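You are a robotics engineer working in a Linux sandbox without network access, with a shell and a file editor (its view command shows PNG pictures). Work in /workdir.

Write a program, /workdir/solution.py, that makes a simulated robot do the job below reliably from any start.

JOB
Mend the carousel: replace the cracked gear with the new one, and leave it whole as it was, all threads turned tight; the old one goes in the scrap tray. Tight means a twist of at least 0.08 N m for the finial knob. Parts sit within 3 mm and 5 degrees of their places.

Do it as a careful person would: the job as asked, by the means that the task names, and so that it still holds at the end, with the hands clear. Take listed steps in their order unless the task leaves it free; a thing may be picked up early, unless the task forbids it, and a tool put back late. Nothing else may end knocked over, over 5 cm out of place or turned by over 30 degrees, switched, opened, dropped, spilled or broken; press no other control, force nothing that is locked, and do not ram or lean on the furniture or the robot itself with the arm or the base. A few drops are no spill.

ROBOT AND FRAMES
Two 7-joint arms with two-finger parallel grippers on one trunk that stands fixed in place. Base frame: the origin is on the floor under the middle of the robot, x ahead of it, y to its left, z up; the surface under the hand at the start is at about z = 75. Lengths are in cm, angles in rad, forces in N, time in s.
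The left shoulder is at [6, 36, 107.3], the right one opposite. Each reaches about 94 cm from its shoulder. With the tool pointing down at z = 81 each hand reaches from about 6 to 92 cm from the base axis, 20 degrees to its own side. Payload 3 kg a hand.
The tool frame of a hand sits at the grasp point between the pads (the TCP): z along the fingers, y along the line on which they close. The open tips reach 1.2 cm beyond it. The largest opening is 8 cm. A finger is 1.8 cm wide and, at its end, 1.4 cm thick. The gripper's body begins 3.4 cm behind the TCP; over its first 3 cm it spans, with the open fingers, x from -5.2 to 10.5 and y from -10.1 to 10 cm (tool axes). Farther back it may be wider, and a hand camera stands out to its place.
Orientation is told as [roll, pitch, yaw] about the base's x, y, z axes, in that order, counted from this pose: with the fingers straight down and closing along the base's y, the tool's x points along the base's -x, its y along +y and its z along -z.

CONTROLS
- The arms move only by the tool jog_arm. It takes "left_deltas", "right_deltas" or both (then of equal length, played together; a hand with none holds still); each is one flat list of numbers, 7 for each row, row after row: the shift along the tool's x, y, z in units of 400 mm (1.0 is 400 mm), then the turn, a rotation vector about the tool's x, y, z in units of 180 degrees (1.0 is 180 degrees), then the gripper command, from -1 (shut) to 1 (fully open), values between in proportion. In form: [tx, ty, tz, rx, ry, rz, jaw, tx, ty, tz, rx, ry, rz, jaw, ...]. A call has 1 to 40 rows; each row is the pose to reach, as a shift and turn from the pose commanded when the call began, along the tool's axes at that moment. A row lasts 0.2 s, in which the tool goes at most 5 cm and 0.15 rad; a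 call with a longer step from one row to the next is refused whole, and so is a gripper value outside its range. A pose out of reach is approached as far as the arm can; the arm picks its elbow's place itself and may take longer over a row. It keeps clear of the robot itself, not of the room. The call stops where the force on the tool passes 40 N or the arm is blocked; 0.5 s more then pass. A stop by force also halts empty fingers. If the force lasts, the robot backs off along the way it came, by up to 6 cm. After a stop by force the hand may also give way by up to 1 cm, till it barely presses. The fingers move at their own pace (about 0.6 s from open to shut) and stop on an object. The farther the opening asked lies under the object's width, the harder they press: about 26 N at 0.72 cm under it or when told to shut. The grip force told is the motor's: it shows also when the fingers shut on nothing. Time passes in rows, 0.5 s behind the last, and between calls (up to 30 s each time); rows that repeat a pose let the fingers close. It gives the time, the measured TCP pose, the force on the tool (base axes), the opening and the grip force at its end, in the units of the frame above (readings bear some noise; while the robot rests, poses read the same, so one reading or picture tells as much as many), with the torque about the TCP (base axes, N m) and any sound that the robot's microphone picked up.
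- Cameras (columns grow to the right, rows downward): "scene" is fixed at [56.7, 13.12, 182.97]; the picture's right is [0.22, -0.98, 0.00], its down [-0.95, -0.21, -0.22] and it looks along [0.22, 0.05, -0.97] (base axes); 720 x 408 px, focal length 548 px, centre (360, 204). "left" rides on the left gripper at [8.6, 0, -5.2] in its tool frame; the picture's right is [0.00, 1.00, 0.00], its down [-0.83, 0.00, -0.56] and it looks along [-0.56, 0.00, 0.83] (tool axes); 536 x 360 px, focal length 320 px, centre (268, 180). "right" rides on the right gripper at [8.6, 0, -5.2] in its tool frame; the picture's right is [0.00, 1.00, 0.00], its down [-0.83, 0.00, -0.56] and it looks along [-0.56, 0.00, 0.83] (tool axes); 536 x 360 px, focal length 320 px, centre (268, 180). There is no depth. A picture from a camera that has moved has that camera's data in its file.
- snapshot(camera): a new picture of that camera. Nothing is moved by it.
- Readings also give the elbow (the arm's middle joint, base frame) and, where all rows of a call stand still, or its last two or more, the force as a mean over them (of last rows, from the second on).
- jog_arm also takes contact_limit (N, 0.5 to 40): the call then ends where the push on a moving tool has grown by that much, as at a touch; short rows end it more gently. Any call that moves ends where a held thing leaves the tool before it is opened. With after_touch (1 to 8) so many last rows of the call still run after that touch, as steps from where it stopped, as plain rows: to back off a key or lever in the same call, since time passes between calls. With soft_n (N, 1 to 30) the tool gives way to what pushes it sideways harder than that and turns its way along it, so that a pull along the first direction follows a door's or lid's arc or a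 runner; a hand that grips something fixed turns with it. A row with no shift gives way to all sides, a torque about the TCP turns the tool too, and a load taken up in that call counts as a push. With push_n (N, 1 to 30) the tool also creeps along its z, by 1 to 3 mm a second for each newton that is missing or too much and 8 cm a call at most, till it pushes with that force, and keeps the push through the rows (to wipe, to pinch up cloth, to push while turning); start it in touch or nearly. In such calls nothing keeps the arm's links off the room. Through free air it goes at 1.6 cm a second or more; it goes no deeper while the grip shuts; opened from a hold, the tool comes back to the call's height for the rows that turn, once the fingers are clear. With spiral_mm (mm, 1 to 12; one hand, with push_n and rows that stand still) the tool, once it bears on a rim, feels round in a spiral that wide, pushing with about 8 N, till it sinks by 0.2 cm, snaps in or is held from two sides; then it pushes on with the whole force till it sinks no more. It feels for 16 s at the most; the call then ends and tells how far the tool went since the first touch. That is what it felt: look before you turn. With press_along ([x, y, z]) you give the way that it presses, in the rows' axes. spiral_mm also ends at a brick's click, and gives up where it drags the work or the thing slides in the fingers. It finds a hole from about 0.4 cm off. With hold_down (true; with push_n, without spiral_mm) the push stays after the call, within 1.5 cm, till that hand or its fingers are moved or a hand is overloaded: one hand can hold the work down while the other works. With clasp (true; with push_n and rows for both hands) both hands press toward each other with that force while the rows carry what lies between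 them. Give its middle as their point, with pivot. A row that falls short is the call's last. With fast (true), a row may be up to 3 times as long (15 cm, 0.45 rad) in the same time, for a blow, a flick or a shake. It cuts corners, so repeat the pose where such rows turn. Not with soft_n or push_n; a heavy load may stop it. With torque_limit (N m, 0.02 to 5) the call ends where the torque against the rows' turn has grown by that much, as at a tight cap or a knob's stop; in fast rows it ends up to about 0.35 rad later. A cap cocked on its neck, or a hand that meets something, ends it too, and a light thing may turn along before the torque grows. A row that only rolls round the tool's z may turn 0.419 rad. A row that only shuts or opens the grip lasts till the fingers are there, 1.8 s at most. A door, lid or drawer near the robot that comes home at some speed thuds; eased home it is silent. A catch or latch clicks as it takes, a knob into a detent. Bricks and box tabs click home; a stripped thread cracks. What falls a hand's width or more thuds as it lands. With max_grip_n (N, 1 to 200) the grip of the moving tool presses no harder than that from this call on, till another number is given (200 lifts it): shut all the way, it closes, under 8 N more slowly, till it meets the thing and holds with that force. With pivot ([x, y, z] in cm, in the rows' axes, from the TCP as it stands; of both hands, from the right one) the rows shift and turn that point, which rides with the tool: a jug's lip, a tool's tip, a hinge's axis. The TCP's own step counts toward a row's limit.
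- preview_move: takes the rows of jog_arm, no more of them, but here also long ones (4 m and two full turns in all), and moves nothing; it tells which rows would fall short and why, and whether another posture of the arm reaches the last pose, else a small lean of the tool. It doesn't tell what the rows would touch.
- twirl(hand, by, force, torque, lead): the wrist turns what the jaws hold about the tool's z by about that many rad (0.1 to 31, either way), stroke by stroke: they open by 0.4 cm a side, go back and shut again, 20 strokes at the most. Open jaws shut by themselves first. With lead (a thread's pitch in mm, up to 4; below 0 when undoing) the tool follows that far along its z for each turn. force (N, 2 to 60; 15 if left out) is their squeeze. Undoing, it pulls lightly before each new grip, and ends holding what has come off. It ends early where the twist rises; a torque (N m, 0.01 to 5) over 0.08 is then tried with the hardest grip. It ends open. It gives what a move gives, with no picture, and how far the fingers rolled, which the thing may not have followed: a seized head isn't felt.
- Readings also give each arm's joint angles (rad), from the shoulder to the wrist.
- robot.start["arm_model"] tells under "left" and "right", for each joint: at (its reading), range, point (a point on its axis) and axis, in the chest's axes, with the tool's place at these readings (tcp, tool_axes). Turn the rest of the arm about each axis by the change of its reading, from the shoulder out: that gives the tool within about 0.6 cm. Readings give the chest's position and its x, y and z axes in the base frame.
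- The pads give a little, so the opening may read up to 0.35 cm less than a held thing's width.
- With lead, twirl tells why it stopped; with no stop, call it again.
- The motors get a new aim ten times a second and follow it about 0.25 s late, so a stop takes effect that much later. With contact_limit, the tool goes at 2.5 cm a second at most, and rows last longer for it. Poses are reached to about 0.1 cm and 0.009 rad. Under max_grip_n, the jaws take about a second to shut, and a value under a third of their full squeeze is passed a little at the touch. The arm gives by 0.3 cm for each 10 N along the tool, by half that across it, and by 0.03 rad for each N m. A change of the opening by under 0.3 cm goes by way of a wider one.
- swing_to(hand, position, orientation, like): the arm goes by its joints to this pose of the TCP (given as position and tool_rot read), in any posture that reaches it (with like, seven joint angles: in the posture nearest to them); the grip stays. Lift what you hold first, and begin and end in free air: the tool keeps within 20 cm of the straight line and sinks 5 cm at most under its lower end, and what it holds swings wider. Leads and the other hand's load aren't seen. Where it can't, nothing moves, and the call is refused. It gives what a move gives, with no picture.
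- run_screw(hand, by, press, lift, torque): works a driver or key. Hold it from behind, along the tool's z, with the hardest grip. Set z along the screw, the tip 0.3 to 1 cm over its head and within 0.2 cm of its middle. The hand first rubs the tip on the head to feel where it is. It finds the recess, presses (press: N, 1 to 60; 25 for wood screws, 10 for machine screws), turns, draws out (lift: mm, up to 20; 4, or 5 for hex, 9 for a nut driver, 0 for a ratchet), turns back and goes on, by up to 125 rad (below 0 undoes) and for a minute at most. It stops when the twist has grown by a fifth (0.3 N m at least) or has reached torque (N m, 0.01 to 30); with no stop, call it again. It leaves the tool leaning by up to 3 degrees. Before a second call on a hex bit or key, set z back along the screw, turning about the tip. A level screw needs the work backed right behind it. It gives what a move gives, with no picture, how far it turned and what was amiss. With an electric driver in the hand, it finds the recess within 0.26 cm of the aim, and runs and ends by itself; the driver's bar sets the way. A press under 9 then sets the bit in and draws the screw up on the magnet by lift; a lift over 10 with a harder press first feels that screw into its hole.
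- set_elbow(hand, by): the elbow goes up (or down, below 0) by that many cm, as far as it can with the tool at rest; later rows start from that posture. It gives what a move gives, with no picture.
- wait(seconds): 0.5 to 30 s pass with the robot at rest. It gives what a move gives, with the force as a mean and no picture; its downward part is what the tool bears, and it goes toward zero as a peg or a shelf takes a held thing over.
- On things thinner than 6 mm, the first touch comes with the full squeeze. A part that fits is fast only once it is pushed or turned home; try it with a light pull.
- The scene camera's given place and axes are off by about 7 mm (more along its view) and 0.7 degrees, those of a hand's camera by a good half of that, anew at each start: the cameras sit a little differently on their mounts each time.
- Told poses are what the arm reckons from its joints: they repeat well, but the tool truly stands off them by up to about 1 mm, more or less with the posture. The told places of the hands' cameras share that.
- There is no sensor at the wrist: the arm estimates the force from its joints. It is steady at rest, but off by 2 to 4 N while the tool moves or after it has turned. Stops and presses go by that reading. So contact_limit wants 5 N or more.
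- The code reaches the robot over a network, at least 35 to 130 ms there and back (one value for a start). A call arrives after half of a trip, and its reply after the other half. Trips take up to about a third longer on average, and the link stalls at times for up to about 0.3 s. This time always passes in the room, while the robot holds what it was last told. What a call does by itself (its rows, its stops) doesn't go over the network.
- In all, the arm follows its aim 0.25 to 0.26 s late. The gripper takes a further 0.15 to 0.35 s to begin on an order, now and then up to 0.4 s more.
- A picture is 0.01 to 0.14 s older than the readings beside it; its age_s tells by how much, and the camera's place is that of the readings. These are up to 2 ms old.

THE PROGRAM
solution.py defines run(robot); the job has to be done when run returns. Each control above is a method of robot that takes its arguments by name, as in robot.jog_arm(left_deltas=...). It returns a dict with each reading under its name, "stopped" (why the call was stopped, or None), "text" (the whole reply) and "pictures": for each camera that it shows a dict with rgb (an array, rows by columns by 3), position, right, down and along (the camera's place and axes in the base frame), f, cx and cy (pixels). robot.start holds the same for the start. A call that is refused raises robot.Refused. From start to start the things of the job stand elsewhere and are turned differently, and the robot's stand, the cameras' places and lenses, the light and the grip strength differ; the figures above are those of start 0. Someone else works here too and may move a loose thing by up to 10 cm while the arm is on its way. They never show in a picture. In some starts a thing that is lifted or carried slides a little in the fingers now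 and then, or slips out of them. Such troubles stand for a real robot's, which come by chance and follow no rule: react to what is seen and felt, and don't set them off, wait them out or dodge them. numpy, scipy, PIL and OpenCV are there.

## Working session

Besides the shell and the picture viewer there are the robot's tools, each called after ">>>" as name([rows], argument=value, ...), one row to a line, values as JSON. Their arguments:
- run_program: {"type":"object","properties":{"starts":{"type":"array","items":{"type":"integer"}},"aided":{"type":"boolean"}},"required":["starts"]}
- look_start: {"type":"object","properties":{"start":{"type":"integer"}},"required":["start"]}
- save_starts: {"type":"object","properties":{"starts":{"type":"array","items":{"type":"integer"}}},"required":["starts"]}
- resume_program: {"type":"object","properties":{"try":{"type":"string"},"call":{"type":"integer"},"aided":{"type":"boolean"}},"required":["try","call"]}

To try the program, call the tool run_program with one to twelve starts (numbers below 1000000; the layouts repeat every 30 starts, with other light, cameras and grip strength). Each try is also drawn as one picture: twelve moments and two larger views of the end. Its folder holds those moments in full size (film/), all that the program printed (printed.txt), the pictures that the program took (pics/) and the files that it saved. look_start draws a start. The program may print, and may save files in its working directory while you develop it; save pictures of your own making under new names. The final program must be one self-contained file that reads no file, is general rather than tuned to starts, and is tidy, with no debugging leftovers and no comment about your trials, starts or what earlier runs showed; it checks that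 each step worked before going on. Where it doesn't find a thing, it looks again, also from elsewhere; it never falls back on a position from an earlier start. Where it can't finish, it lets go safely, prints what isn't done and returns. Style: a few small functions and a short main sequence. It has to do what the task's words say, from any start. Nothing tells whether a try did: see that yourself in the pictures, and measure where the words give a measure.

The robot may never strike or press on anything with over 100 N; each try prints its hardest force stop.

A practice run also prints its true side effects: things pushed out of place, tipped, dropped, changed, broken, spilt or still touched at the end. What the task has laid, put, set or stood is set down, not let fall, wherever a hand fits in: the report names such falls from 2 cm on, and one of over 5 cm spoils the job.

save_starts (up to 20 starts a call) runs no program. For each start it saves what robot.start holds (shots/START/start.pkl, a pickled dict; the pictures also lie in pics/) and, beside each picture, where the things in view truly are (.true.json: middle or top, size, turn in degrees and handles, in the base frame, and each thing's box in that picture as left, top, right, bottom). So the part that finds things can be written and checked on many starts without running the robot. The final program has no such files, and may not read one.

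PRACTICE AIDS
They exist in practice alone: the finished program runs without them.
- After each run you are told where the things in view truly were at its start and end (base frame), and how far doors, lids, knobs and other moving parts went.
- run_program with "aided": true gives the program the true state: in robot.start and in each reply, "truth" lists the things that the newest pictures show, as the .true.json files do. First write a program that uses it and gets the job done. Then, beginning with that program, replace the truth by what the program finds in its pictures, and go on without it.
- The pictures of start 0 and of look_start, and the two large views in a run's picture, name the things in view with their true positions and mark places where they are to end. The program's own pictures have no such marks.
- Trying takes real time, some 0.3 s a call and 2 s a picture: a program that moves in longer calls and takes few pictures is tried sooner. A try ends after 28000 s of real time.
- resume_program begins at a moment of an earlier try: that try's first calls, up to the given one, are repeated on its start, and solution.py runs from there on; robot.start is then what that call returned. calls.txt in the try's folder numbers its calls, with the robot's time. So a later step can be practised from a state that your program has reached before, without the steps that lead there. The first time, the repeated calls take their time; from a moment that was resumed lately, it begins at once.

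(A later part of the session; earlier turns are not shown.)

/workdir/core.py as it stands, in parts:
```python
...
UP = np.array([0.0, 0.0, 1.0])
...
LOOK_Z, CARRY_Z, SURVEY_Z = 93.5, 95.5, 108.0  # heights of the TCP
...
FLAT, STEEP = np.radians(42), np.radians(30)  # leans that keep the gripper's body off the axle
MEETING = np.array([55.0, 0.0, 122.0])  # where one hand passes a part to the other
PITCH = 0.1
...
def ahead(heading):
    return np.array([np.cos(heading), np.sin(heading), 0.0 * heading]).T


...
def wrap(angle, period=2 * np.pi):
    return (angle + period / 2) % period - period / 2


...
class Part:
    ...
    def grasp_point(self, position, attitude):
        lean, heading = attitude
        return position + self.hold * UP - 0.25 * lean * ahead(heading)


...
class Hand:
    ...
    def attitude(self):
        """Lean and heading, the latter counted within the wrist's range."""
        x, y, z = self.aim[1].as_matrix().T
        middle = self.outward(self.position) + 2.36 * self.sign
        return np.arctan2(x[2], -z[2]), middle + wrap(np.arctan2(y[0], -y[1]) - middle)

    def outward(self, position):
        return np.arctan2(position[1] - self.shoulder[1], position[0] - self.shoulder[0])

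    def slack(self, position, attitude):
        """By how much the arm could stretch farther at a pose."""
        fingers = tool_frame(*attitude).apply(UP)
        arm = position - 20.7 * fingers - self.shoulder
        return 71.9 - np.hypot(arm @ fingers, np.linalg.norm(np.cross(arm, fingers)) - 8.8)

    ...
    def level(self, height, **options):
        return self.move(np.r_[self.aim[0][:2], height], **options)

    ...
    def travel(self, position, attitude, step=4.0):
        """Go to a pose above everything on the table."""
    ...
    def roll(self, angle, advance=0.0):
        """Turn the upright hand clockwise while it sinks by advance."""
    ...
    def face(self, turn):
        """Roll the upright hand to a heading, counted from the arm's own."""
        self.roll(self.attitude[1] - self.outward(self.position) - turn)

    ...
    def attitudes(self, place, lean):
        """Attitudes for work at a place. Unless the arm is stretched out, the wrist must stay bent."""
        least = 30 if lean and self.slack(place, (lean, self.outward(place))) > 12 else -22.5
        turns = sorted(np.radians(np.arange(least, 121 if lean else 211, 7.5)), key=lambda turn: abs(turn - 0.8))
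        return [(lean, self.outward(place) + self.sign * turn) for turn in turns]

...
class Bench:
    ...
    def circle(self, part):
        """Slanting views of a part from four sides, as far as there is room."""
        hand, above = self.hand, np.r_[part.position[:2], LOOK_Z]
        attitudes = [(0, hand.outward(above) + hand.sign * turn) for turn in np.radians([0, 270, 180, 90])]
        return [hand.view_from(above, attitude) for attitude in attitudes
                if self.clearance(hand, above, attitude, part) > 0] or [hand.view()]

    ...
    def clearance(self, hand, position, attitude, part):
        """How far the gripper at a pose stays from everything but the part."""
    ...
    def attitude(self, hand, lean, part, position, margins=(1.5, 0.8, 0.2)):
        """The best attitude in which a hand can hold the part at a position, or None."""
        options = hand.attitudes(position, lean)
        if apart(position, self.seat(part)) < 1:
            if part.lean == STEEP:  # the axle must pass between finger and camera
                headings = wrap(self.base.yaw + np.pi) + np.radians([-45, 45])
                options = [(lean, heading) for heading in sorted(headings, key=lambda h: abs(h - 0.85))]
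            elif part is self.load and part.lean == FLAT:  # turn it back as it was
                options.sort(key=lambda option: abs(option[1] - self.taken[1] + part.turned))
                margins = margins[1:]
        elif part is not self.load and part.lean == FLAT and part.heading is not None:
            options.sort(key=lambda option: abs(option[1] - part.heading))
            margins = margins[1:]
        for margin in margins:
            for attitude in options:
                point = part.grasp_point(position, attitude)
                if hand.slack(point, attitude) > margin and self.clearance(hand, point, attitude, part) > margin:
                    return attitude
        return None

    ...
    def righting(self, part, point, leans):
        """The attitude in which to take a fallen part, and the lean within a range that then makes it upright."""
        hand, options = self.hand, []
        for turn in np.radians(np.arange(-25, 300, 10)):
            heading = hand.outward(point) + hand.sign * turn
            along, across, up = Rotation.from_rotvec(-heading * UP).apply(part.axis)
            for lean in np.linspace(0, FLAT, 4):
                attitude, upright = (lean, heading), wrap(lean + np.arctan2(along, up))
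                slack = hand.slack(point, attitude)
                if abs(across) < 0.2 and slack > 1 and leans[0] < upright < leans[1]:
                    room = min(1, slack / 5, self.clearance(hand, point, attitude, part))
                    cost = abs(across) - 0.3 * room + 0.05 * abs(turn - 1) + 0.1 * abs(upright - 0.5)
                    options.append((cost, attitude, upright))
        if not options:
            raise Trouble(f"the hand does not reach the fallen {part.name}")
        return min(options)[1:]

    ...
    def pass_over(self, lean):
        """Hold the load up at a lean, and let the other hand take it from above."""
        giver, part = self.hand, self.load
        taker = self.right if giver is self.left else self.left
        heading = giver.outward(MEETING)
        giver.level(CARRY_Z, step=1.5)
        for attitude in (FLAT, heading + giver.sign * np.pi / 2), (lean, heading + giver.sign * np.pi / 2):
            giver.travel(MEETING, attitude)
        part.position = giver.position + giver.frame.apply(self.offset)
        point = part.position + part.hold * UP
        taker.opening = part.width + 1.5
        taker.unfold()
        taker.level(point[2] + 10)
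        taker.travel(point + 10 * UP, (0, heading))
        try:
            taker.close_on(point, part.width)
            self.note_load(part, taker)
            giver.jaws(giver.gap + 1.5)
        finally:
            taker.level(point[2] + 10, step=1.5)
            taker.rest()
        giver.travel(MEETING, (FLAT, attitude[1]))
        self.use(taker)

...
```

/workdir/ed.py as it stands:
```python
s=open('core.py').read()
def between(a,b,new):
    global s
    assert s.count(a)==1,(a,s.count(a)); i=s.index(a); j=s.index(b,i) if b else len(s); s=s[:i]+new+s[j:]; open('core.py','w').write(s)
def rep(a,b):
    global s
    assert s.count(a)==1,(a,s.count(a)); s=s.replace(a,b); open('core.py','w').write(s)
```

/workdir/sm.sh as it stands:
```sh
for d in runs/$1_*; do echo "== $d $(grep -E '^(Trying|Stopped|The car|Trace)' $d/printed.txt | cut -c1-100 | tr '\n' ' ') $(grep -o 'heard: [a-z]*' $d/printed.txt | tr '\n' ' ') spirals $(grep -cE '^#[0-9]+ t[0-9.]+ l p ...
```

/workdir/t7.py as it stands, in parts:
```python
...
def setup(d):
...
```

```bash
cd /workdir; bash sm.sh 038 | cut -c1-330; tail -n 14 runs/038_start13/printed.txt | tr -s ' ' | cut -c1-200
```

```text
== runs/038_start1 The carousel is mended.   spirals 4 nips 3 oor 0
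q[ 0.1  1.   0.3  0.9 -0.2  1.2 -1.6] STOP  rose  ['fingers rolled: 4.451', 'strokes: 3'] 
== runs/038_start13 Stopped because the arm did not get to its place (out of reach). Not done: scrapping the cracked gea   spirals 0 nips -1 oor 5
set2 0.19, 
== runs/038_start15 The carousel is mended.   spirals 0 nips 5 oor 0
set2 0.47, put11 0.17, q[-0.1  0.7  0.2  1.4 -0.2  1.  -1. ] STOP  rose  ['fingers rolled: 4.939', 'strokes: 9'] 
== runs/038_start19 The carousel is mended.   spirals 0 nips 5 oor 0
q[ 0.2  1.   0.3  1.  -0.3  1.2 -1.6] STOP  rose  ['fingers rolled: 4.451', 'strokes: 3'] 
== runs/038_start2 The carousel is mended.   spirals 2 nips 5 oor 0
put11 0.38, q[ 0.2  0.7  0.3  1.5 -0.2  1.  -0.9] STOP  rose  ['fingers rolled: 5.568', 'strokes: 11'] 
== runs/038_start24 The carousel is mended.   spirals 0 nips 3 oor 0
q[ 0.2  1.   0.1  0.9 -0.1  1.2 -1.8] STOP  rose  ['fingers rolled: 4.468', 'strokes: 7'] 
== runs/038_start26 The carousel is mended.   spirals 0 nips 2 oor 0
set1 0.2, set5 0.55, put15 0.43, q[ 0.3  0.9  0.1  1.  -0.1  1.2 -0.6] STOP  rose  ['fingers rolled: 4.241', 'strokes: 9'] 
== runs/038_start28 The carousel is mended.   spirals 1 nips 5 oor 0
q[ 0.2  0.7  0.2  1.6 -0.1  0.9 -0.4] STOP  rose  ['fingers rolled: 4.241', 'strokes: 9'] 
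== runs/038_start29 Trying again: the green gear has moved. The carousel is mended.   spirals 2 nips 2 oor 0
set6 0.47, put15 0.67, q[ 0.1  0.8  0.3  1.3 -0.2  1.  -1.6] STOP  rose  ['fingers rolled: 4.154', 'strokes: 3'] 
== runs/038_start3 The carousel is mended.   spirals 2 nips 2 oor 0
put9 0.33, put15 0.16, q[ 0.2  1.   0.3  1.  -0.3  1.2 -1.6] STOP  rose  ['fingers rolled: 4.451', 'strokes: 3'] 
== runs/038_start5 The carousel is mended.   spirals 1 nips 5 oor 0
set6 0.37, q[ 0.1  0.8  0.1  1.3 -0.1  1.  -0.5] STOP  rose  ['fingers rolled: 4.346', 'strokes: 9'] 
== runs/038_start7 Trying again: the canopy has moved. The carousel is mended.   spirals 1 nips 2 oor 0
q[ 0.2  0.7  0.1  1.5 -0.1  0.9 -0.4] STOP  rose  ['fingers rolled: 4.224', 'strokes: 9'] 
 sight cracked gear [[78.0, 8.5]] max 1.16
 fit cracked gear [78.01 8.37 75.99] d [ 0.01 -0.13 0. ] ang [-0. 0. 0.] share 0.88 err [ 0.01 -0.03]
#206 t403.5 r move<travel<grasp<take p[77.8 8.3 93.56] F[-1.7 1.3 -3.2] gap 2.7 g0.1 q[-0.1 1.6 1.6 1. -1.3 1.1 -3.6] ['right hand out of reach, approached as far as the arm can: row 14 (row 14: joint
#207 t406.8 r move<travel<grasp<take p[ 52.8 -7.04 107.14] F[-2.7 1.5 -3.3] gap 2.7 g0.1 q[-1. 1.4 1.8 2.3 -1.2 1.1 -3.2] 
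#208 t410.9 r unfold<travel<grasp<take p[ 70. -33.95 107.99] F[-2.4 3.5 -3.8] gap 2.7 g0.1 q[-0.2 0.1 0.2 2.3 -0.2 0.1 -2.9] 
#209 t413.9 r move<travel<grasp<take p[ 73.84 -13.75 101.01] F[-3.7 1.5 -2.2] gap 2.7 g0.1 q[-0.5 0.5 0.8 2. -0.3 0.2 -3.4] 
#210 t416.6 r move<travel<grasp<take p[77.68 5.82 94.21] F[-2.6 3.2 -0.6] gap 2.7 g0.1 q[-0.2 1.6 1.7 1.1 -1.4 1.2 -3.6] ['right hand out of reach, approached as far as the arm can: row 11 (row 11: jo
Stopped because the arm did not get to its place (out of reach). Not done: scrapping the cracked gear, rebuilding the carousel with the new gear, tightening the finial, standing the carousel as it was
#211 t420.1 r move<travel<rest p[ 57.02 -33.75 111.47] F[-2.9 3.2 -3.3] gap 2.7 g0.1 q[-1.4 1.7 2.1 2.1 -1.1 1.6 -3.6] ['right hand out of reach, approached as far as the arm can: row 14 (row 14: join
#212 t421.1 r move<travel<rest p[ 58.23 -33.48 110.19] F[-3.1 0.4 -1.8] gap 2.7 g0.1 q[-1.4 1.7 2. 2.1 -1.2 1.6 -3.6] ['right hand out of reach, approached as far as the arm can: row 2 (row 2: joint 2
#213 t426.7 r unfold<travel<rest p[ 70.03 -33.93 107.98] F[-2.2 1.9 -4.2] gap 2.7 g0.1 q[-0.3 0.1 0.3 2.3 -0.3 0.1 -2.9] 
#214 t431.5 r move<travel<rest p[ 61.25 -38.83 111.86] F[-0.5 -0.1 -2.3] gap 2.7 g0.1 q[-0. 0.3 0.1 1.5 -0.4 1.8 -0.6] 
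#215 t436.2 r move<travel<rest p[ 52.04 -44.06 116.09] F[-0.3 -0.7 0.2] gap 2.7 g0.0 q[-0.2 -0.3 -0.1 2.2 0.5 1.3 1.3] 
 
```

```bash
cd /workdir && cat > e35.py <<'EOF'
from ed import *
rep('''                headings = wrap(self.base.yaw + np.pi) + np.radians([-45, 45])
                options = [(lean, heading) for heading in sorted(headings, key=lambda h: abs(h - 0.85))]
''','''                turns = hand.turn(position, self.base.yaw + np.radians([135, 225]))
                options = [(lean, hand.heading(position, turn)) for turn in sorted(turns, key=lambda t: abs(t - 1.1))
                           if -0.4 < turn < 5.1]
''')
rep('''        """Lean and heading, the latter counted within the wrist's range."""
        x, y, z = self.aim[1].as_matrix().T
        middle = self.outward(self.position) + 2.36 * self.sign
        return np.arctan2(x[2], -z[2]), middle + wrap(np.arctan2(y[0], -y[1]) - middle)

    def outward(self, position):
        return np.arctan2(position[1] - self.shoulder[1], position[0] - self.shoulder[0])
''','''        x, y, z = self.aim[1].as_matrix().T
        turn = self.turn(self.position, np.arctan2(y[0], -y[1]))
        return np.arctan2(x[2], -z[2]), self.heading(self.position, turn)

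    def heading(self, position, turn=0.0):
        """The heading of a hand that is turned to its own side from the line of the arm."""
        return np.arctan2(position[1] - self.shoulder[1], position[0] - self.shoulder[0]) + self.sign * turn

    def turn(self, position, heading):
        """The turn, counted within the wrist's range, that gives a heading."""
        return MIDDLE_TURN + wrap(self.sign * (heading - self.heading(position)) - MIDDLE_TURN)
''')
rep("MEETING = np","MIDDLE_TURN = np.radians(135)  # the middle of the wrist's range\nMEETING = np")
rep("self.outward(place) + self.sign * turn","self.heading(place, turn)")
rep("hand.outward(above) + hand.sign * turn","hand.heading(above, turn)")
rep("hand.outward(point) + hand.sign * turn","hand.heading(point, turn)")
rep('''        """Roll the upright hand to a heading, counted from the arm's own."""
        self.roll(self.attitude[1] - self.outward(self.position) - turn)''','''        """Roll the upright hand to a turn."""
        self.roll(self.attitude[1] - self.heading(self.position, turn))''')
rep('''        heading = giver.outward(MEETING)
        giver.level(CARRY_Z, step=1.5)
        for attitude in (FLAT, heading + giver.sign * np.pi / 2), (lean, heading + giver.sign * np.pi / 2):
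            giver.travel(MEETING, attitude)
''','''        sideways = giver.heading(MEETING, np.pi / 2)
        giver.level(CARRY_Z, step=1.5)
        giver.travel(MEETING, (FLAT, sideways))
        giver.travel(MEETING, (lean, sideways))
''')
rep("taker.travel(point + 10 * UP, (0, heading))","taker.travel(point + 10 * UP, (0, giver.heading(MEETING)))")
rep("giver.travel(MEETING, (FLAT, attitude[1]))","giver.travel(MEETING, (FLAT, sideways))")
import ed
open('core.py','w').write(ed.s.replace('.outward(','.heading('))
EOF
python e35.py; sed -i 's/\.outward(/.heading(/g' t7.py dev_exp.py; OMP_NUM_THREADS=1 python t7.py '038_*' '037_*' | sed -E 's/ [0-9]+s$//' | cut -c1-200
```

```text
037_0 fin 45>71,50@45 can 45>79,44@45 pla 45>71,60@45 lid 45>71,6@45 gre 45>84,34@30 old 47/0.3 tray 22/0.8 R-45 new 45 RNONE relay [ 71.  -15.5]
037_10 fin 45>70,43@45 can 45>80,40@45 pla 45>71,52@45 lid 45>88,24@30 gre 45>82,60@-22 old 28/0.3 tray 30 R-45 new 45 RNONE relay [82.5 -1. ]
037_11 fin 45>66,50@45 can 45>74,46@45 pla 45>70,59@45 lid 45>84,56@8 gre 45>66,-16@45 old 45/0.3 tray 45 R-45 new 45 RNONE relay [ 72.5 -17.5]
037_12 fin 45>66,50@45 can 45>68,40@38 pla 45>75,53@45 lid 45>66,64@30 gre 45>66,30@45 old 31/0.3 tray 38 R-45 new 45 R-45 relay [68.5  5.5]
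037_16 fin 45>66,50@45 can 45>74,46@45 pla 45>66,20@45 lid 45>68,59@45 gre 45>66,40@45 old 35/0.3 tray 45 R-45 new 45 RNONE relay [ 73. -13.]
037_18 fin 45>66,50@45 can 45>70,34@120 pla 45>75,48@45 lid 45>82,28@15 gre 45>80,38@60 old 54/0.3 tray 0 R-45 new 68 RNONE relay [69.5  2. ]
037_20 fin 45>66,50@45 can 45>75,47@45 pla 45>68,60@45 lid 45>66,2@45 gre 45>66,31@82 old 41/0.3 tray 38 R-45 new 45 RNONE relay [ 65.5 -13. ]
037_21 fin 45>66,44@45 can 45>72,37@45 pla 45>70,52@45 lid 45>84,46@45 gre 45>88,55@45 old 28/0.3 tray 45 R-45 new 30 RNONE relay [83.  2.]
037_4 fin 45/0.8>66,50@45 can 45>70,32@45 pla 45>67,18@45 lid 45>74,46@45 gre 45>69,54@45 old 54/0.3 tray 45 R-45 new 45 RNONE relay [ 67.5 -24.5]
037_6 fin 45>66,50@45 can 45>73,42@45 pla 45>82,30@45 lid 45>66,5@45 gre 45>66,21@45 old 43/0.3 tray 38 R-45 new 45 RNONE relay [65.5 -3.5]
037_8 fin 45>66,50@45 can 45>66,18@45 pla 45>74,29@45 lid 45>66,40@45 gre 45>76,43@37 old 55/0.3 tray NONE R-45 new 38 R-15/0.8 relay [ 65. -11.]
037_9 fin 45>66,50@45 can 45>70,34@60 pla 45>74,47@45 lid 45>81,25@7 gre 45>80,37@60 old 72/0.3 tray NONE R-45 new 45 R-45 relay [67.5 -8.5]
038_1 fin 45/0.3>71,54@45 can 45>71,32@45 pla 45>71,14@45 lid 45>83,40@45 gre 45>76,52@60 old 69/0.3 tray 45 R-45 new 45 RNONE relay [ 71.  -15.5]
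038_13 fin 45/0.8>76,50@45 can 45>76,32@45 pla 45>84,44@45 lid 45>91,32@45 gre 45>76,56@30 old 10/0.3 tray NONE R-45 new 15 RNONE relay [72.  0.]
038_15 fin 45>71,52@45 can 45>72,62@45 pla 45>71,-5@45 lid 45>71,14@45 gre 45>80,56@45 old 78/0.3 tray 45 RNONE new 45 RNONE relay [ 74. -15.]
038_19 fin 45>70,47@37 can 45>71,23@38 pla 45>70,38@45 lid 45>83,30@45 gre 45>84,42@53 old 93/0.3 tray 45 R-45 new NONE R-22 relay [71.5 -1. ]
038_2 fin 45>66,50@45 can 45>70,22@68 pla 45>70,37@45 lid 45>75,50@98 gre 45>66,56@45 old 72/0.3 tray 38 R-45 new -15/0.8 R0/0.8 relay [77.  -2.5]
038_24 fin 45>66,50@45 can 45>66,18@45 pla 45>69,41@45 lid 45>67,4@45 gre 45>80,27@60 old 70/0.3 tray NONE R-45 new 45 RNONE relay [73.  -3.5]
038_26 fin 45>66,50@45 can 45>72,28@45 pla 45>71,42@45 lid 45>66,1@45 gre 45>80,36@90 old 54/0.3 tray NONE R-45 new 45 R-45 relay [66. -9.]
038_28 fin 45>66,50@45 can 45>70,29@75 pla 45>73,43@45 lid 45>84,34@45 gre 45>68,56@53 old 24/0.3 tray 45 R-45 new 0 RNONE relay [81.5  0. ]
038_29 fin 45>66,48@45 can 45>73,28@82 pla 45>72,42@45 lid 45>71,56@45 gre 45>82,52@0 old 72/0.3 tray 45 R-45 new 45 R-45 relay [66. -1.]
038_3 fin 45>70,50@38 can 45>70,24@30 pla 45>70,38@45 lid 45>71,-4@45 gre 45>84,40@45 old 41/0.3 tray NONE R-45 new 45 RNONE relay [ 72. -13.]
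038_5 fin 45>70,50@45 can 45>77,43@45 pla 45>76,58@45 lid 45>70,5@45 gre 45>83,33@45 old 99/0.3 tray 8/0.8 R-22 new 45 RNONE relay [71.5 -5. ]
038_7 fin 45>71,50@45 can 45>72,36@75 pla 45>80,48@45 lid 45>85,32@22 gre 45>91,40@45 old 98/0.3 tray 45 R-22 new 45 R-22 relay [ 72.  -10.5]
```

```bash
cd /workdir && python - <<'EOF'
from t7 import *
b=setup('runs/038_start13'); b.things=[b.base,b.old_gear]; g=b.old_gear; h=b.left
for da in (135,225):
  a=(STEEP,b.base.yaw+np.radians(da))
  print([round(b.clearance(h,g.grasp_point(g.position+d*ahead(t),a),a,g),2) for d in (0,.15) for t in np.arange(6)])
EOF
cat core.py dev.py > solution.py
```

```text
[np.float64(0.37), np.float64(0.37), np.float64(0.37), np.float64(0.37), np.float64(0.37), np.float64(0.37), np.float64(0.29), np.float64(0.28), np.float64(0.23), np.float64(0.33), np.float64(0.45), np.float64(0.31)]
[np.float64(0.37), np.float64(0.37), np.float64(0.37), np.float64(0.37), np.float64(0.37), np.float64(0.37), np.float64(0.26), np.float64(0.3), np.float64(0.27), np.float64(0.38), np.float64(0.4), np.float64(0.26)]
```

>>> run_program(starts=[43,30,34,36,38,39,40,41,42,44,46,47])

```text
start 43: the program ran to its end; ended at 967 s after 500 calls; force stops 0; side effects: none; picture: runs/039_start43/film.png
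truly, at the start (base frame, cm): carousel base middle [80.9, 10.0, 82.2], turned -101.0 degrees; base lid middle [80.9, 10.0, 78.6], turned -101.0 degrees; car platform middle [80.9, 10.0, 82.8], turned -101.0 degrees; striped canopy middle [80.9, 10.0, 86.5], turned -101.0 degrees; new gear middle [84.0, 23.1, 75.9], turned 90.0 degrees; finial knob middle [80.9, 10.0, 89.8], turned -101.0 degrees; scrap tray top [83.6, -13.1, 75.4], turned -98.0 degrees; scrap tray middle [83.6, -13.1, 76.5], turned -98.0 degrees
truly, at the end (base frame, cm): carousel base middle [80.9, 10.0, 82.2], turned -101.0 degrees; base lid middle [80.9, 10.0, 78.6], turned -100.0 degrees; car platform middle [80.9, 10.0, 82.8], turned -101.0 degrees; striped canopy middle [80.9, 10.0, 86.5], turned -101.0 degrees; finial knob middle [80.9, 10.0, 89.8], turned -108.0 degrees; cracked gear middle [84.0, -12.9, 76.3], turned -118.0 degrees; scrap tray top [83.6, -13.1, 75.4], turned -98.0 degrees

start 30: the program ran to its end; ended at 902 s after 441 calls; force stops 0; side effects: none; picture: runs/039_start30/film.png
truly, at the start (base frame, cm): carousel base middle [75.5, 21.3, 82.2], turned -57.0 degrees; base lid middle [75.5, 21.3, 78.6], turned -57.0 degrees; car platform middle [75.5, 21.3, 82.8], turned -57.0 degrees; striped canopy middle [75.5, 21.3, 86.5], turned -57.0 degrees; new gear middle [70.8, 35.1, 75.9], turned -169.0 degrees; finial knob middle [75.5, 21.3, 89.8], turned -57.0 degrees; scrap tray top [81.7, -6.0, 75.4], turned -65.0 degrees
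truly, at the end (base frame, cm): carousel base middle [75.4, 21.2, 82.2], turned -60.0 degrees; base lid middle [75.5, 21.2, 78.6], turned -58.0 degrees; car platform middle [75.5, 21.2, 82.8], turned -57.0 degrees; striped canopy middle [75.5, 21.2, 86.5], turned -59.0 degrees; finial knob middle [75.4, 21.2, 89.8], turned -65.0 degrees; cracked gear middle [81.9, -6.1, 76.3], turned -103.0 degrees; scrap tray top [81.7, -6.0, 75.4], turned -65.0 degrees

start 34: the program ran to its end; ended at 962 s after 464 calls; force stops 0; side effects: none; picture: runs/039_start34/film.png
truly, at the start (base frame, cm): carousel base middle [83.5, 19.8, 82.2], turned -138.0 degrees; base lid middle [83.5, 19.8, 78.6], turned -138.0 degrees; car platform middle [83.5, 19.8, 82.8], turned -138.0 degrees; striped canopy middle [83.5, 19.8, 86.5], turned -138.0 degrees; new gear middle [85.2, 37.2, 75.9], turned -119.0 degrees; finial knob middle [83.5, 19.8, 89.8], turned -138.0 degrees; scrap tray top [70.4, -6.0, 75.4], turned -118.0 degrees
truly, at the end (base frame, cm): carousel base middle [83.5, 20.0, 82.2], turned -21.0 degrees; base lid middle [83.5, 20.0, 78.6], turned -22.0 degrees; car platform middle [83.5, 20.0, 82.8], turned -20.0 degrees; striped canopy middle [83.5, 20.0, 86.5], turned -20.0 degrees; finial knob middle [83.5, 20.0, 89.8], turned -77.0 degrees; cracked gear middle [70.2, -6.0, 76.3], turned -78.0 degrees; scrap tray top [70.4, -6.0, 75.4], turned -118.0 degrees

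start 36: the program ran to its end; ended at 869 s after 441 calls; force stops 0; side effects: none; picture: runs/039_start36/film.png
truly, at the start (base frame, cm): carousel base middle [80.0, 13.8, 82.2], turned -66.0 degrees; base lid middle [80.0, 13.8, 78.6], turned -66.0 degrees; car platform middle [80.0, 13.8, 82.8], turned -66.0 degrees; striped canopy middle [80.0, 13.8, 86.5], turned -66.0 degrees; new gear middle [69.3, 30.0, 75.9], turned 167.0 degrees; finial knob middle [80.0, 13.8, 89.8], turned -66.0 degrees; scrap tray top [75.1, -12.2, 75.4], turned -115.0 degrees; scrap tray middle [75.1, -12.2, 76.5], turned -115.0 degrees
truly, at the end (base frame, cm): carousel base middle [80.0, 13.7, 82.2], turned -67.0 degrees; base lid middle [80.1, 13.7, 78.6], turned -67.0 degrees; car platform middle [80.1, 13.7, 82.8], turned -67.0 degrees; striped canopy middle [80.1, 13.7, 86.5], turned -67.0 degrees; finial knob middle [80.0, 13.7, 89.8], turned -68.0 degrees; cracked gear middle [74.9, -12.0, 76.3], turned -79.0 degrees; scrap tray top [75.1, -12.2, 75.4], turned -115.0 degrees

start 38: the program ran to its end; ended at 869 s after 440 calls; force stops 0; side effects: none; picture: runs/039_start38/film.png
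truly, at the start (base frame, cm): carousel base middle [75.4, 0.6, 82.2], turned -152.0 degrees; base lid middle [75.4, 0.6, 78.6], turned -152.0 degrees; car platform middle [75.4, 0.6, 82.8], turned -152.0 degrees; striped canopy middle [75.4, 0.6, 86.5], turned -152.0 degrees; new gear middle [77.0, 14.1, 75.9], turned 146.0 degrees; finial knob middle [75.4, 0.6, 89.8], turned -152.0 degrees; scrap tray top [74.8, -21.4, 75.4], turned -115.0 degrees; scrap tray middle [74.8, -21.4, 76.5], turned -115.0 degrees; leaflet middle [97.3, 18.3, 88.3], turned -91.0 degrees
truly, at the end (base frame, cm): carousel base middle [75.3, 0.7, 82.2], turned -153.0 degrees; base lid middle [75.4, 0.7, 78.6], turned -154.0 degrees; car platform middle [75.2, 0.7, 82.8], turned -151.0 degrees; striped canopy middle [75.3, 0.7, 86.5], turned -151.0 degrees; finial knob middle [75.3, 0.7, 89.8], turned -158.0 degrees; cracked gear middle [75.3, -21.6, 76.3], turned -119.0 degrees; scrap tray top [74.8, -21.4, 75.4], turned -115.0 degrees

start 39: the program ran to its end; ended at 584 s after 294 calls; force stops 0; side effects: none; picture: runs/039_start39/film.png
truly, at the start (base frame, cm): carousel base middle [68.8, 16.8, 82.2], turned -126.0 degrees; base lid middle [68.8, 16.8, 78.6], turned -126.0 degrees; car platform middle [68.8, 16.8, 82.8], turned -126.0 degrees; striped canopy middle [68.8, 16.8, 86.5], turned -126.0 degrees; new gear middle [74.4, -2.1, 75.9], turned 7.0 degrees; finial knob middle [68.8, 16.8, 89.8], turned -126.0 degrees; scrap tray top [79.3, -14.8, 75.4], turned -115.0 degrees; scrap tray middle [79.3, -14.8, 76.5], turned -115.0 degrees
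truly, at the end (base frame, cm): carousel base middle [69.0, 17.0, 82.2], turned -123.0 degrees; green drive gear middle [69.1, 17.0, 78.4], turned -121.0 degrees; base lid middle [98.6, 51.9, 76.0], turned -114.0 degrees; striped canopy middle [69.9, 33.4, 77.1], turned -91.0 degrees; new gear middle [66.4, 16.5, 76.9], turned 53.0 degrees; cracked gear middle [79.4, -14.5, 76.3], turned -113.0 degrees; scrap tray top [79.3, -14.8, 75.4], turned -115.0 degrees

start 40: the program ran to its end; ended at 829 s after 419 calls; force stops 0; side effects: none; picture: runs/039_start40/film.png
truly, at the start (base frame, cm): carousel base middle [77.0, 12.3, 82.2], turned -82.0 degrees; base lid middle [77.0, 12.3, 78.6], turned -82.0 degrees; car platform middle [77.0, 12.3, 82.8], turned -82.0 degrees; striped canopy middle [77.0, 12.3, 86.5], turned -82.0 degrees; new gear middle [76.2, 27.8, 75.9], turned 39.0 degrees; finial knob middle [77.0, 12.3, 89.8], turned -82.0 degrees; scrap tray top [75.5, -13.0, 75.4], turned -118.0 degrees; scrap tray middle [75.5, -13.0, 76.5], turned -118.0 degrees
truly, at the end (base frame, cm): carousel base middle [77.1, 12.3, 82.2], turned -84.0 degrees; base lid middle [77.0, 12.4, 78.6], turned -82.0 degrees; car platform middle [77.0, 12.3, 82.8], turned -82.0 degrees; striped canopy middle [77.0, 12.3, 86.5], turned -82.0 degrees; finial knob middle [77.1, 12.3, 89.8], turned -87.0 degrees; cracked gear middle [75.7, -13.0, 76.3], turned -94.0 degrees; scrap tray top [75.5, -13.0, 75.4], turned -118.0 degrees

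start 41: the program ran to its end; ended at 857 s after 456 calls; force stops 0; side effects: none; picture: runs/039_start41/film.png
truly, at the start (base frame, cm): carousel base middle [71.6, 21.9, 82.2], turned -59.0 degrees; base lid middle [71.6, 21.9, 78.6], turned -59.0 degrees; car platform middle [71.6, 21.9, 82.8], turned -59.0 degrees; striped canopy middle [71.6, 21.9, 86.5], turned -59.0 degrees; new gear middle [67.9, 35.4, 75.9], turned 22.0 degrees; finial knob middle [71.6, 21.9, 89.8], turned -59.0 degrees; scrap tray top [73.2, -0.9, 75.4], turned -103.0 degrees; scrap tray middle [73.2, -0.9, 76.5], turned -103.0 degrees
truly, at the end (base frame, cm): carousel base middle [71.6, 21.8, 82.2], turned -60.0 degrees; base lid middle [71.6, 21.8, 78.6], turned -60.0 degrees; car platform middle [71.5, 21.8, 82.8], turned -59.0 degrees; striped canopy middle [71.5, 21.8, 86.5], turned -60.0 degrees; finial knob middle [71.6, 21.8, 89.8], turned -87.0 degrees; cracked gear middle [73.2, -1.5, 76.3], turned -77.0 degrees; scrap tray top [73.2, -0.9, 75.4], turned -103.0 degrees

start 42: the program ran to its end; ended at 824 s after 428 calls; force stops 0; side effects: none; picture: runs/039_start42/film.png
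truly, at the start (base frame, cm): carousel base middle [80.9, 28.7, 82.2], turned -67.0 degrees; base lid middle [80.9, 28.7, 78.6], turned -67.0 degrees; car platform middle [80.9, 28.7, 82.8], turned -67.0 degrees; striped canopy middle [80.9, 28.7, 86.5], turned -67.0 degrees; new gear middle [69.9, 15.9, 75.9], turned 174.0 degrees; finial knob middle [80.9, 28.7, 89.8], turned -67.0 degrees; scrap tray top [79.2, -5.8, 75.4], turned -64.0 degrees
truly, at the end (base frame, cm): carousel base middle [81.0, 28.8, 82.2], turned -66.0 degrees; base lid middle [81.1, 28.7, 78.6], turned -67.0 degrees; car platform middle [81.0, 28.7, 82.8], turned -67.0 degrees; striped canopy middle [81.0, 28.8, 86.5], turned -67.0 degrees; finial knob middle [81.0, 28.8, 89.8], turned -74.0 degrees; cracked gear middle [79.0, -6.0, 76.3], turned -76.0 degrees; scrap tray top [79.2, -5.8, 75.4], turned -64.0 degrees

start 44: the program ran to its end; ended at 901 s after 476 calls; force stops 0; side effects: none; picture: runs/039_start44/film.png
truly, at the start (base frame, cm): carousel base middle [74.8, 20.9, 82.2], turned -48.0 degrees; base lid middle [74.8, 20.9, 78.6], turned -48.0 degrees; car platform middle [74.8, 20.9, 82.8], turned -48.0 degrees; striped canopy middle [74.8, 20.9, 86.5], turned -48.0 degrees; new gear middle [87.8, 18.8, 75.9], turned -109.0 degrees; finial knob middle [74.8, 20.9, 89.8], turned -48.0 degrees; scrap tray top [74.4, -6.0, 75.4], turned -87.0 degrees
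truly, at the end (base frame, cm): carousel base middle [74.9, 20.8, 82.2], turned -48.0 degrees; base lid middle [74.8, 20.9, 78.6], turned -46.0 degrees; car platform middle [74.9, 20.9, 82.8], turned -49.0 degrees; striped canopy middle [74.8, 20.9, 86.5], turned -48.0 degrees; finial knob middle [74.9, 20.8, 89.8], turned -54.0 degrees; cracked gear middle [74.5, -6.0, 76.3], turned -78.0 degrees; scrap tray top [74.4, -6.0, 75.4], turned -87.0 degrees

start 46: the program ran to its end; ended at 797 s after 425 calls; force stops 0; side effects: none; picture: runs/039_start46/film.png
truly, at the start (base frame, cm): carousel base middle [81.1, 23.4, 82.2], turned -67.0 degrees; base lid middle [81.1, 23.4, 78.6], turned -67.0 degrees; car platform middle [81.1, 23.4, 82.8], turned -67.0 degrees; striped canopy middle [81.1, 23.4, 86.5], turned -67.0 degrees; new gear middle [74.0, 34.4, 75.9], turned -85.0 degrees; finial knob middle [81.1, 23.4, 89.8], turned -67.0 degrees; scrap tray top [71.8, 3.0, 75.4], turned -64.0 degrees; scrap tray middle [71.8, 3.0, 76.5], turned -64.0 degrees
truly, at the end (base frame, cm): carousel base middle [81.1, 23.4, 82.2], turned -67.0 degrees; base lid middle [81.1, 23.4, 78.6], turned -66.0 degrees; car platform middle [81.1, 23.4, 82.8], turned -66.0 degrees; striped canopy middle [81.1, 23.4, 86.5], turned -66.0 degrees; finial knob middle [81.1, 23.4, 89.8], turned 101.0 degrees; cracked gear middle [71.9, 3.0, 76.3], turned -70.0 degrees; scrap tray top [71.8, 3.0, 75.4], turned -64.0 degrees

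start 47: the program ran to its end; ended at 866 s after 417 calls; force stops 0; side effects: none; picture: runs/039_start47/film.png
truly, at the start (base frame, cm): carousel base middle [73.7, 7.8, 82.2], turned -111.0 degrees; base lid middle [73.7, 7.8, 78.6], turned -111.0 degrees; car platform middle [73.7, 7.8, 82.8], turned -111.0 degrees; striped canopy middle [73.7, 7.8, 86.5], turned -111.0 degrees; new gear middle [80.8, 20.0, 75.9], turned -8.0 degrees; finial knob middle [73.7, 7.8, 89.8], turned -111.0 degrees; scrap tray top [76.0, -9.8, 75.4], turned -62.0 degrees; scrap tray middle [76.0, -9.8, 76.5], turned -62.0 degrees
truly, at the end (base frame, cm): carousel base middle [73.7, 7.8, 82.2], turned -112.0 degrees; car platform middle [73.8, 7.9, 82.8], turned -110.0 degrees; striped canopy middle [73.8, 7.8, 86.5], turned -110.0 degrees; finial knob middle [73.7, 7.8, 89.8], turned -117.0 degrees; cracked gear middle [75.8, -10.0, 76.3], turned -170.0 degrees; scrap tray top [76.0, -9.8, 75.4], turned -62.0 degrees
```

```bash
cd /workdir; sed -i 's/; grep -o "twirl<screw.*$/; echo; done/' sm.sh; bash sm.sh 039 | grep . | cut -c1-330; tail -n 12 runs/039_start39/printed.txt | tr -s ' ' | cut -c1-200; echo; grep -E 'fit canopy|twirl|heard|Trying' runs/039_start34/printed.txt | tr -s ' ' | sed 's/ q\[[^]]*\]//; s/ d \[[^]]*\]//' | cut -c1-200
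```

```text
== runs/039_start30 Trying again: the platform has moved. The carousel is mended.   spirals 2 nips 2 oor 0
== runs/039_start34 Trying again: the finial has moved. The carousel is mended.   spirals 0 nips 5 oor 0
set2 0.28, set7 0.17, 
== runs/039_start36 The carousel is mended.   spirals 0 nips 5 oor 0
== runs/039_start38 The carousel is mended.   spirals 0 nips 2 oor 0
== runs/039_start39 Trying again: the lid has moved. Stopped because no hand reaches the lid. Not done: rebuilding the carousel with the new gear, tighte   spirals 0 nips -1 oor 0
set4 0.26, put7 0.54, 
== runs/039_start40 The carousel is mended.   spirals 0 nips 3 oor 0
set5 0.3, 
== runs/039_start41 Trying again: the fingers are empty. The carousel is mended.   spirals 0 nips 3 oor 0
set1 0.21, put11 0.35, 
== runs/039_start42 The carousel is mended.   spirals 2 nips 3 oor 0
put9 0.16, 
== runs/039_start43 Trying again: the fingers are empty. Trying again: the fingers are empty. The carousel is mended.   spirals 0 nips 2 oor 0
set2 0.42, 
== runs/039_start44 The carousel is mended.   spirals 1 nips 2 oor 0
== runs/039_start46 The carousel is mended.   spirals 1 nips 3 oor 0
put7 0.31, put11 0.35, 
== runs/039_start47 The carousel is mended.   spirals 1 nips 3 oor 0
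#287 snap view<view_from<look<confirm | 
 sight lid [[98.5, 52.0]] max 1.01
#288 t575.0 l move<travel<view_from<look p[ 86.81 49.69 108.02] F[-2. 0.6 -0.9] gap 8.01 g0.0 q[-0. 0.7 -0.1 1.2 -0.7 0.9 -1.9] 
#290 snap view<view_from<look<locate | 
 sight lid [[98.5, 52.0]] max 1.01
#291 t578.6 l move<travel<view_from<look p[94.58 51.34 93.56] F[-0.9 0.5 -1.3] gap 8.01 g0.0 q[-0.4 1.1 0.4 0.9 -0.6 0.4 -2.8] 
#293 snap view<view_from<look<confirm | 
 sight lid [[98.5, 52.0]] max 1.01
 fit lid [98.63 52.02 74.95] d [0.13 0.02 0. ] ang [0. 0. 0.] share 1.00
Stopped because no hand reaches the lid. Not done: rebuilding the carousel with the new gear, tightening the finial, standing the carousel as it was.
#294 t583.6 l move<travel<rest p[ 52.01 44.12 115.82] F[ 1.6 0.1 -1.1] gap 8.01 g0.1 q[-0.4 -0.6 0.2 2.7 0.4 0.3 -3.4] 
 

 fit canopy [83.72 19.41 84.4 ] ang [-18. 0. 0.] share 0.78
 fit canopy [83.43 19.75 84.44] ang [-17.4 0. 0. ] share 0.95 mount [ 0.48 -0.01 1.09] [ 0.32 -0.16 0.18]
 fit canopy [83.46 19.73 84.44] ang [-17.5 0. 0. ] share 1.00
 fit canopy [83.45 19.7 84.44] ang [-17.3 0. 0. ] share 1.00
 fit canopy [82.95 19.85 84.44] ang [-17.4 0. 0. ] share 1.00
 fit canopy [82.96 19.88 84.44] ang [-17.2 0. 0. ] share 0.89
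#108 t253.2 l twirl<unscrew<carry<set_down p[83.02 20.13 91.34] F[ 4.1 1.7 -2. ] gap 2.33 g25.8 STOP it has come off its thread and is still held ['fingers rolled: -11.083', 'strokes: 7']
 fit canopy [83.03 19.99 84.44] ang [-44.3 0. 0. ] share 1.00
 fit canopy [83.05 20.01 84.44] ang [-44.5 0. 0. ] share 1.00
 fit canopy [70.01 31.96 75.04] ang [-36.7 0. 0. ] share 1.00
 fit canopy [70.05 31.95 75.04] ang [-36.1 0. 0. ] share 1.00
 fit canopy [83. 19.9 84.44] ang [-44.4 0. 0. ] share 1.00
Trying again: the finial has moved.
 fit canopy [83.02 19.9 84.44] ang [-44.7 0. 0. ] share 1.00
 fit canopy [83.03 19.86 84.44] ang [-45. 0. 0.] share 0.99
#405 t874.2 l twirl<screw<handle<rebuild p[83.17 19.84 90.2 ] F[-3.8 -2.9 1.5] gap 3.74 g0.0 STOP the twist at the wrist rose to the torque asked for ['fingers rolled: 4.346', 'strokes: 9']
 fit canopy [83.09 19.72 84.44] ang [14. 0. 0.] share 0.93
 fit canopy [83.09 19.72 84.44] ang [14.3 0. 0. ] share 0.90
 fit canopy [83.1 19.73 84.44] ang [14.2 0. 0. ] share 0.88
 fit canopy [83.12 19.72 84.44] ang [14.3 0. 0. ] share 0.92
 fit canopy [83.11 19.7 84.44] ang [14.2 0. 0. ] share 0.93
 fit canopy [83.1 19.71 84.44] ang [14. 0. 0.] share 0.89
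#445 t930.7 l twirl<tighten p[83.1 19.76 90.02] F[-4.3 -3.6 1. ] gap 3.65 g0.1 STOP the twist at the wrist rose to the torque asked for ['fingers rolled: 0.035', 'strokes: 2']
 fit canopy [83.16 19.72 84.44] ang [12.2 0. 0. ] share 1.00
 fit canopy [83.13 19.71 84.44] ang [12.5 0. 0. ] share 1.00
 fit canopy [83.38 19.92 84.44] ang [-20. 0. 0.] share 1.00
```

View /workdir/runs/039_start39/film.png

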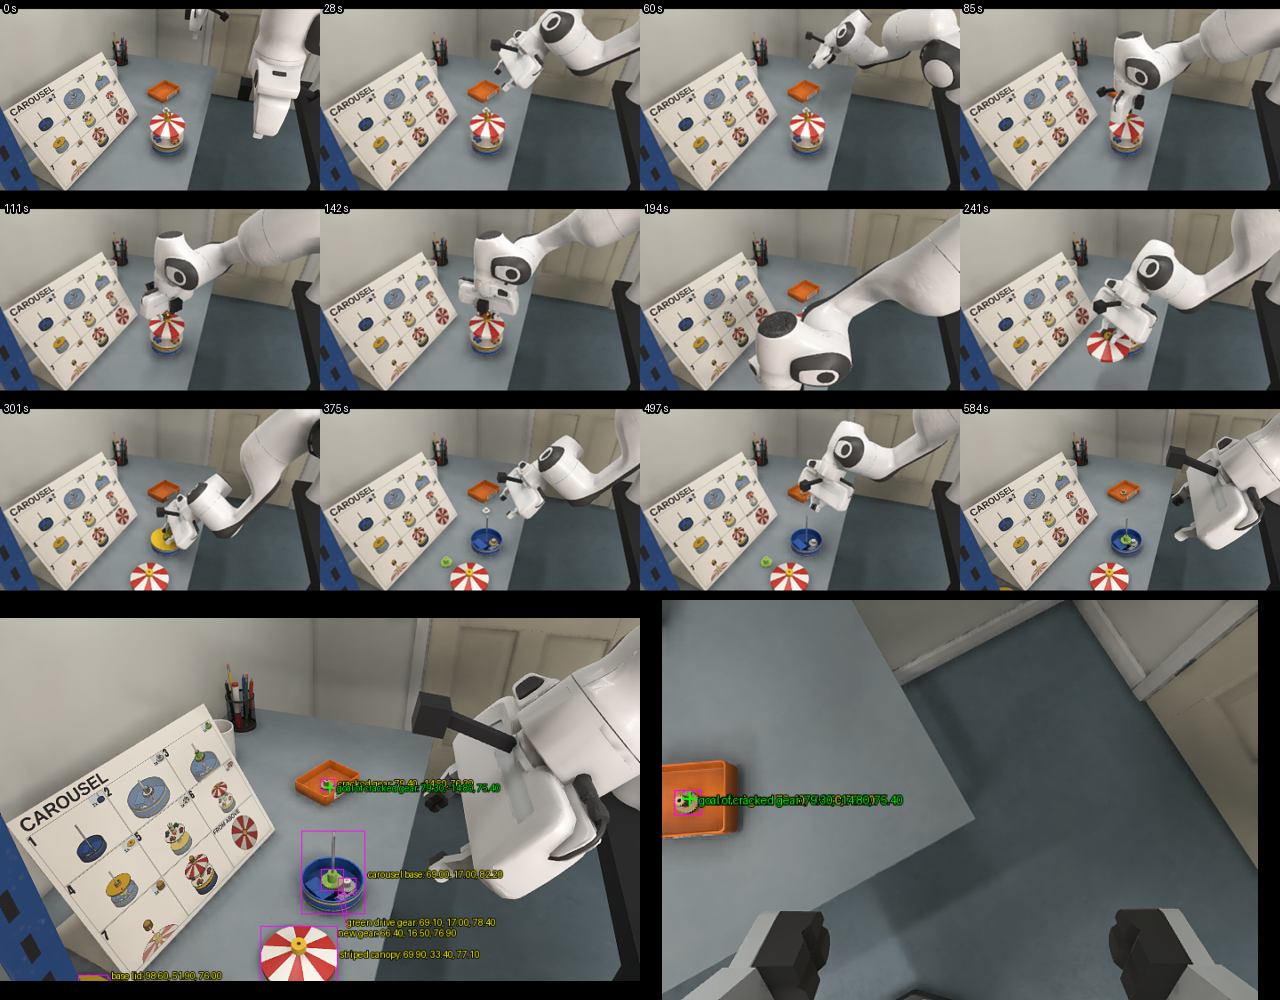

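```bash
cd /workdir && grep -E 'sight lid|fit lid|Trying|jaws<release' runs/039_start39/printed.txt | tr -s ' ' | cut -c1-90; echo; sed -n '/^#4[0-9] /,/^#72 /p' runs/039_start34/printed.txt | grep -v snap | tr -s ' ' | sed 's/ q\[[^]]*\]//; s/<carry//' | cut -c1-130 | head -32; for d in runs/03[89]_*; do echo -n "$(basename $d | cut -c10-):$(grep -m1 'twirl<unscrew' $d/printed.txt | grep -oE 'rolled: -[0-9]+\.[0-9]' | cut -c9-),$(grep 'fit canopy' $d/printed.txt | grep -oE 'ang \[ *-?[0-9]+' | grep -oE '\-?[0-9]+' | sed -n 3p)>$(sed -n '/twirl<unscrew/,$p' $d/printed.txt | grep -m1 'fit canopy' | grep -oE 'ang \[ *-?[0-9]+' | grep -oE '\-?[0-9]+') "; done
```

```text
#104 t221.3 l jaws<release<set_down<park p[65.48 50. 76.3 ] F[2. 1. 2.1] gap 3.54 g0.0 q[-
#120 t253.6 l jaws<release<set_down<park p[69.9 33.4 79.28] F[-1.4 0.3 -0.8] gap 3.54 g0.1
#136 t286.3 l jaws<release<set_down<park p[74.91 46.85 79.4 ] F[-1. 2.9 1.2] gap 3.56 g0.0
 sight lid [[69.0, 17.0]] max 1.02
 fit lid [69.04 16.98 77.55] d [ 0.04 -0.02 0. ] ang [0. 0. 0.] share 1.00
 fit lid [68.98 16.95 77.55] d [-0.06 -0.02 0. ] ang [0. 0. 0.] share 1.00
#154 t326.7 l jaws<release<set_down<park p[88.91 52.88 77.66] F[-1.1 0.4 -1.4] gap 3.9 g0.
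#170 t362.9 l jaws<release<set_down<park p[79.85 29.4 77.63] F[ 0. -0.2 -2.5] gap 2.91 g0.
#206 t430.8 r jaws<release<set_down<scrap p[ 79.49 -14.46 77.39] F[-1.8 -0.5 -0.5] gap 2.4
#238 t488.5 l jaws<release<put_on<handle p[66.35 16.44 78.54] F[ 1. -0.4 -0.5] gap 2.42 g0
#266 t541.6 l jaws<release<put_on<handle p[68.95 17.03 79.8 ] F[ 0.1 -1.1 -2.3] gap 2.94 g
 sight lid [[89.0, 53.0]] max 1.01
 fit lid [89.06 53.02 74.95] d [0.06 0.02 0. ] ang [0. 0. 0.] share 1.00
 fit lid [89.06 53.02 74.95] d [0. 0. 0.] ang [-0. 0. 0.] share 0.00
Trying again: the lid has moved.
 sight lid [[98.5, 52.0]] max 1.01
 sight lid [[98.5, 52.0]] max 1.01
 sight lid [[98.5, 52.0]] max 1.01
 fit lid [98.63 52.02 74.95] d [0.13 0.02 0. ] ang [0. 0. 0.] share 1.00

#40 t65.7 l move<travel<view_from<look p[82.23 34.06 93.47] F[-1.9 -0.8 1.8] gap 8.01 g0.1 
 sight new gear [[85.0, 37.0]] max 1.25
 fit new gear [85.14 37.08 75.04] d [0.14 0.08 0. ] ang [-0. 0. 0.] share 1.00
#43 t68.8 l move<travel<view_from<look p[80.15 17.63 93.54] F[-1.5 -1.6 1.2] gap 8.01 g0.0 
 sight canopy [[83.5, 19.5]] max 0.80
 fit canopy [83.46 19.73 84.44] d [-0.04 0.23 0. ] ang [-17.5 0. 0. ] share 1.00
#46 t71.9 l move<travel<grasp<take p[83.26 19.65 93.44] F[-1.6 -2.5 2.2] gap 3.78 g0.0 
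#47 t73.1 l move<grasp<take<handle p[83.3 19.61 91.97] F[-1.8 -1.7 1.7] gap 3.78 g0.1 
 fit canopy [83.45 19.7 84.44] d [-0.01 -0.02 0. ] ang [-17.3 0. 0. ] share 1.00
#50 t76.9 l move<close_on<grasp<take p[83.3 19.57 88.74] F[-1.1 2.8 -0.6] gap 3.78 g0.0 
#51 t78.3 l jaws<close_on<grasp<take p[83.26 19.64 88.73] F[-1.4 4.4 0. ] gap 2.35 g26.2 
#52 t80.3 l move<level<lift_over<handle p[83.3 19.63 89.72] F[-0.8 1. -7.7] gap 2.35 g25.7 
#53 t82.3 l move<lift_over<handle<move_carousel p[82.82 19.77 89.75] F[-0.1 1.5 -7.6] gap 2.35 g26.3 
#54 t85.9 l move<press<touch<_touch2 p[82.83 19.77 88.77] F[-1.7 -0.6 -5.9] gap 2.35 g26.4 STOP stopped in row 15 (left hand): the
 TOUCH lift_over 0.04
#55 t87.1 l jaws<release<lift_over<handle p[82.84 19.78 88.78] F[-1.2 0.4 1.7] gap 3.54 g0.1 
#56 t88.3 l move<level<rise<view_from p[82.81 19.83 93.45] F[-0.5 0.7 0.9] gap 3.54 g0.1 
#57 t89.8 l move<travel<view_from<look p[79.69 17.65 93.54] F[-1. 1.6 3. ] gap 8.01 g0.1 
 sight canopy [[83.0, 20.0]] max 0.81
 fit canopy [82.95 19.85 84.44] d [-0.05 -0.15 0. ] ang [-17.4 0. 0. ] share 1.00
#60 t93.7 l move<travel<grasp<take p[82.87 19.83 93.59] F[ 0.9 -0.5 -0.3] gap 3.78 g0.1 
#61 t94.7 l move<grasp<take<handle p[82.9 19.86 93.4 ] F[-0.8 -0.2 0.2] gap 3.78 g0.0 
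 fit canopy [82.96 19.88 84.44] d [0.01 0.03 0. ] ang [-17.2 0. 0. ] share 0.89
#64 t98.6 l move<close_on<grasp<take p[82.94 19.88 89.99] F[ 0.7 -0.7 2.6] gap 3.78 g0.1 
#65 t100.0 l jaws<close_on<grasp<take p[82.96 19.87 90.01] F[ 0.9 -1.7 2.9] gap 2.33 g26.1 
#66 t101.2 l jaws<unscrew<set_down p[82.96 19.87 90.01] F[ 0. -0.7 1.7] gap 3.43 g0.0 
#67 t102.6 l roll<face<unscrew p[82.87 19.92 90.03] F[0.8 2.2 1.4] gap 3.43 g0.2 
#68 t104.0 l jaws<stroke<unscrew p[82.92 19.94 90.05] F[2.9 2.1 1.1] gap 2.33 g25.7 
#69 t105.2 l roll<stroke<unscrew p[82.93 19.94 90.05] F[-2.5 3.8 6.4] gap 2.33 g26.1 
#70 t106.4 l roll<stroke<unscrew p[82.94 19.87 90.06] F[-1.8 2.3 5.8] gap 2.35 g26.4 
#71 t108.2 l jaws<stroke<unscrew p[82.93 19.87 90.05] F[0.8 0.1 2. ] gap 3.45 g0.1 
#72 t109.8 l roll<stroke<unscrew p[82.95 19.88 90.1 ] F[ 0.2 -0.6 0.7] gap 3.45 g0.0 
1:-5.2,-1>2 13:-5.2,-41>-38 15:-5.4,-20>-18 19:-5.2,11>11 2:-5.4,-15>-10 24:-5.2,-8>-3 26:-5.2,2>3 28:-5.4,-27>-23 29:-5.4,-40>-38 3:-5.2,-11>-8 5:-5.4,-36>-36 7:-5.4,-37>-35 30:-5.4,2>4 34:-11.0,-17>-44 36:-5.2,-6>-5 38:-5.2,-32>-31 39:-5.4,-5>-0 40:-5.4,-22>-21 41:-5.4,0>5 42:-5.4,-7>-7 43:-5.2,-41>-37 44:-5.4,12>14 46:-8.5,-6>-5 47:-5.4,9>10 
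```

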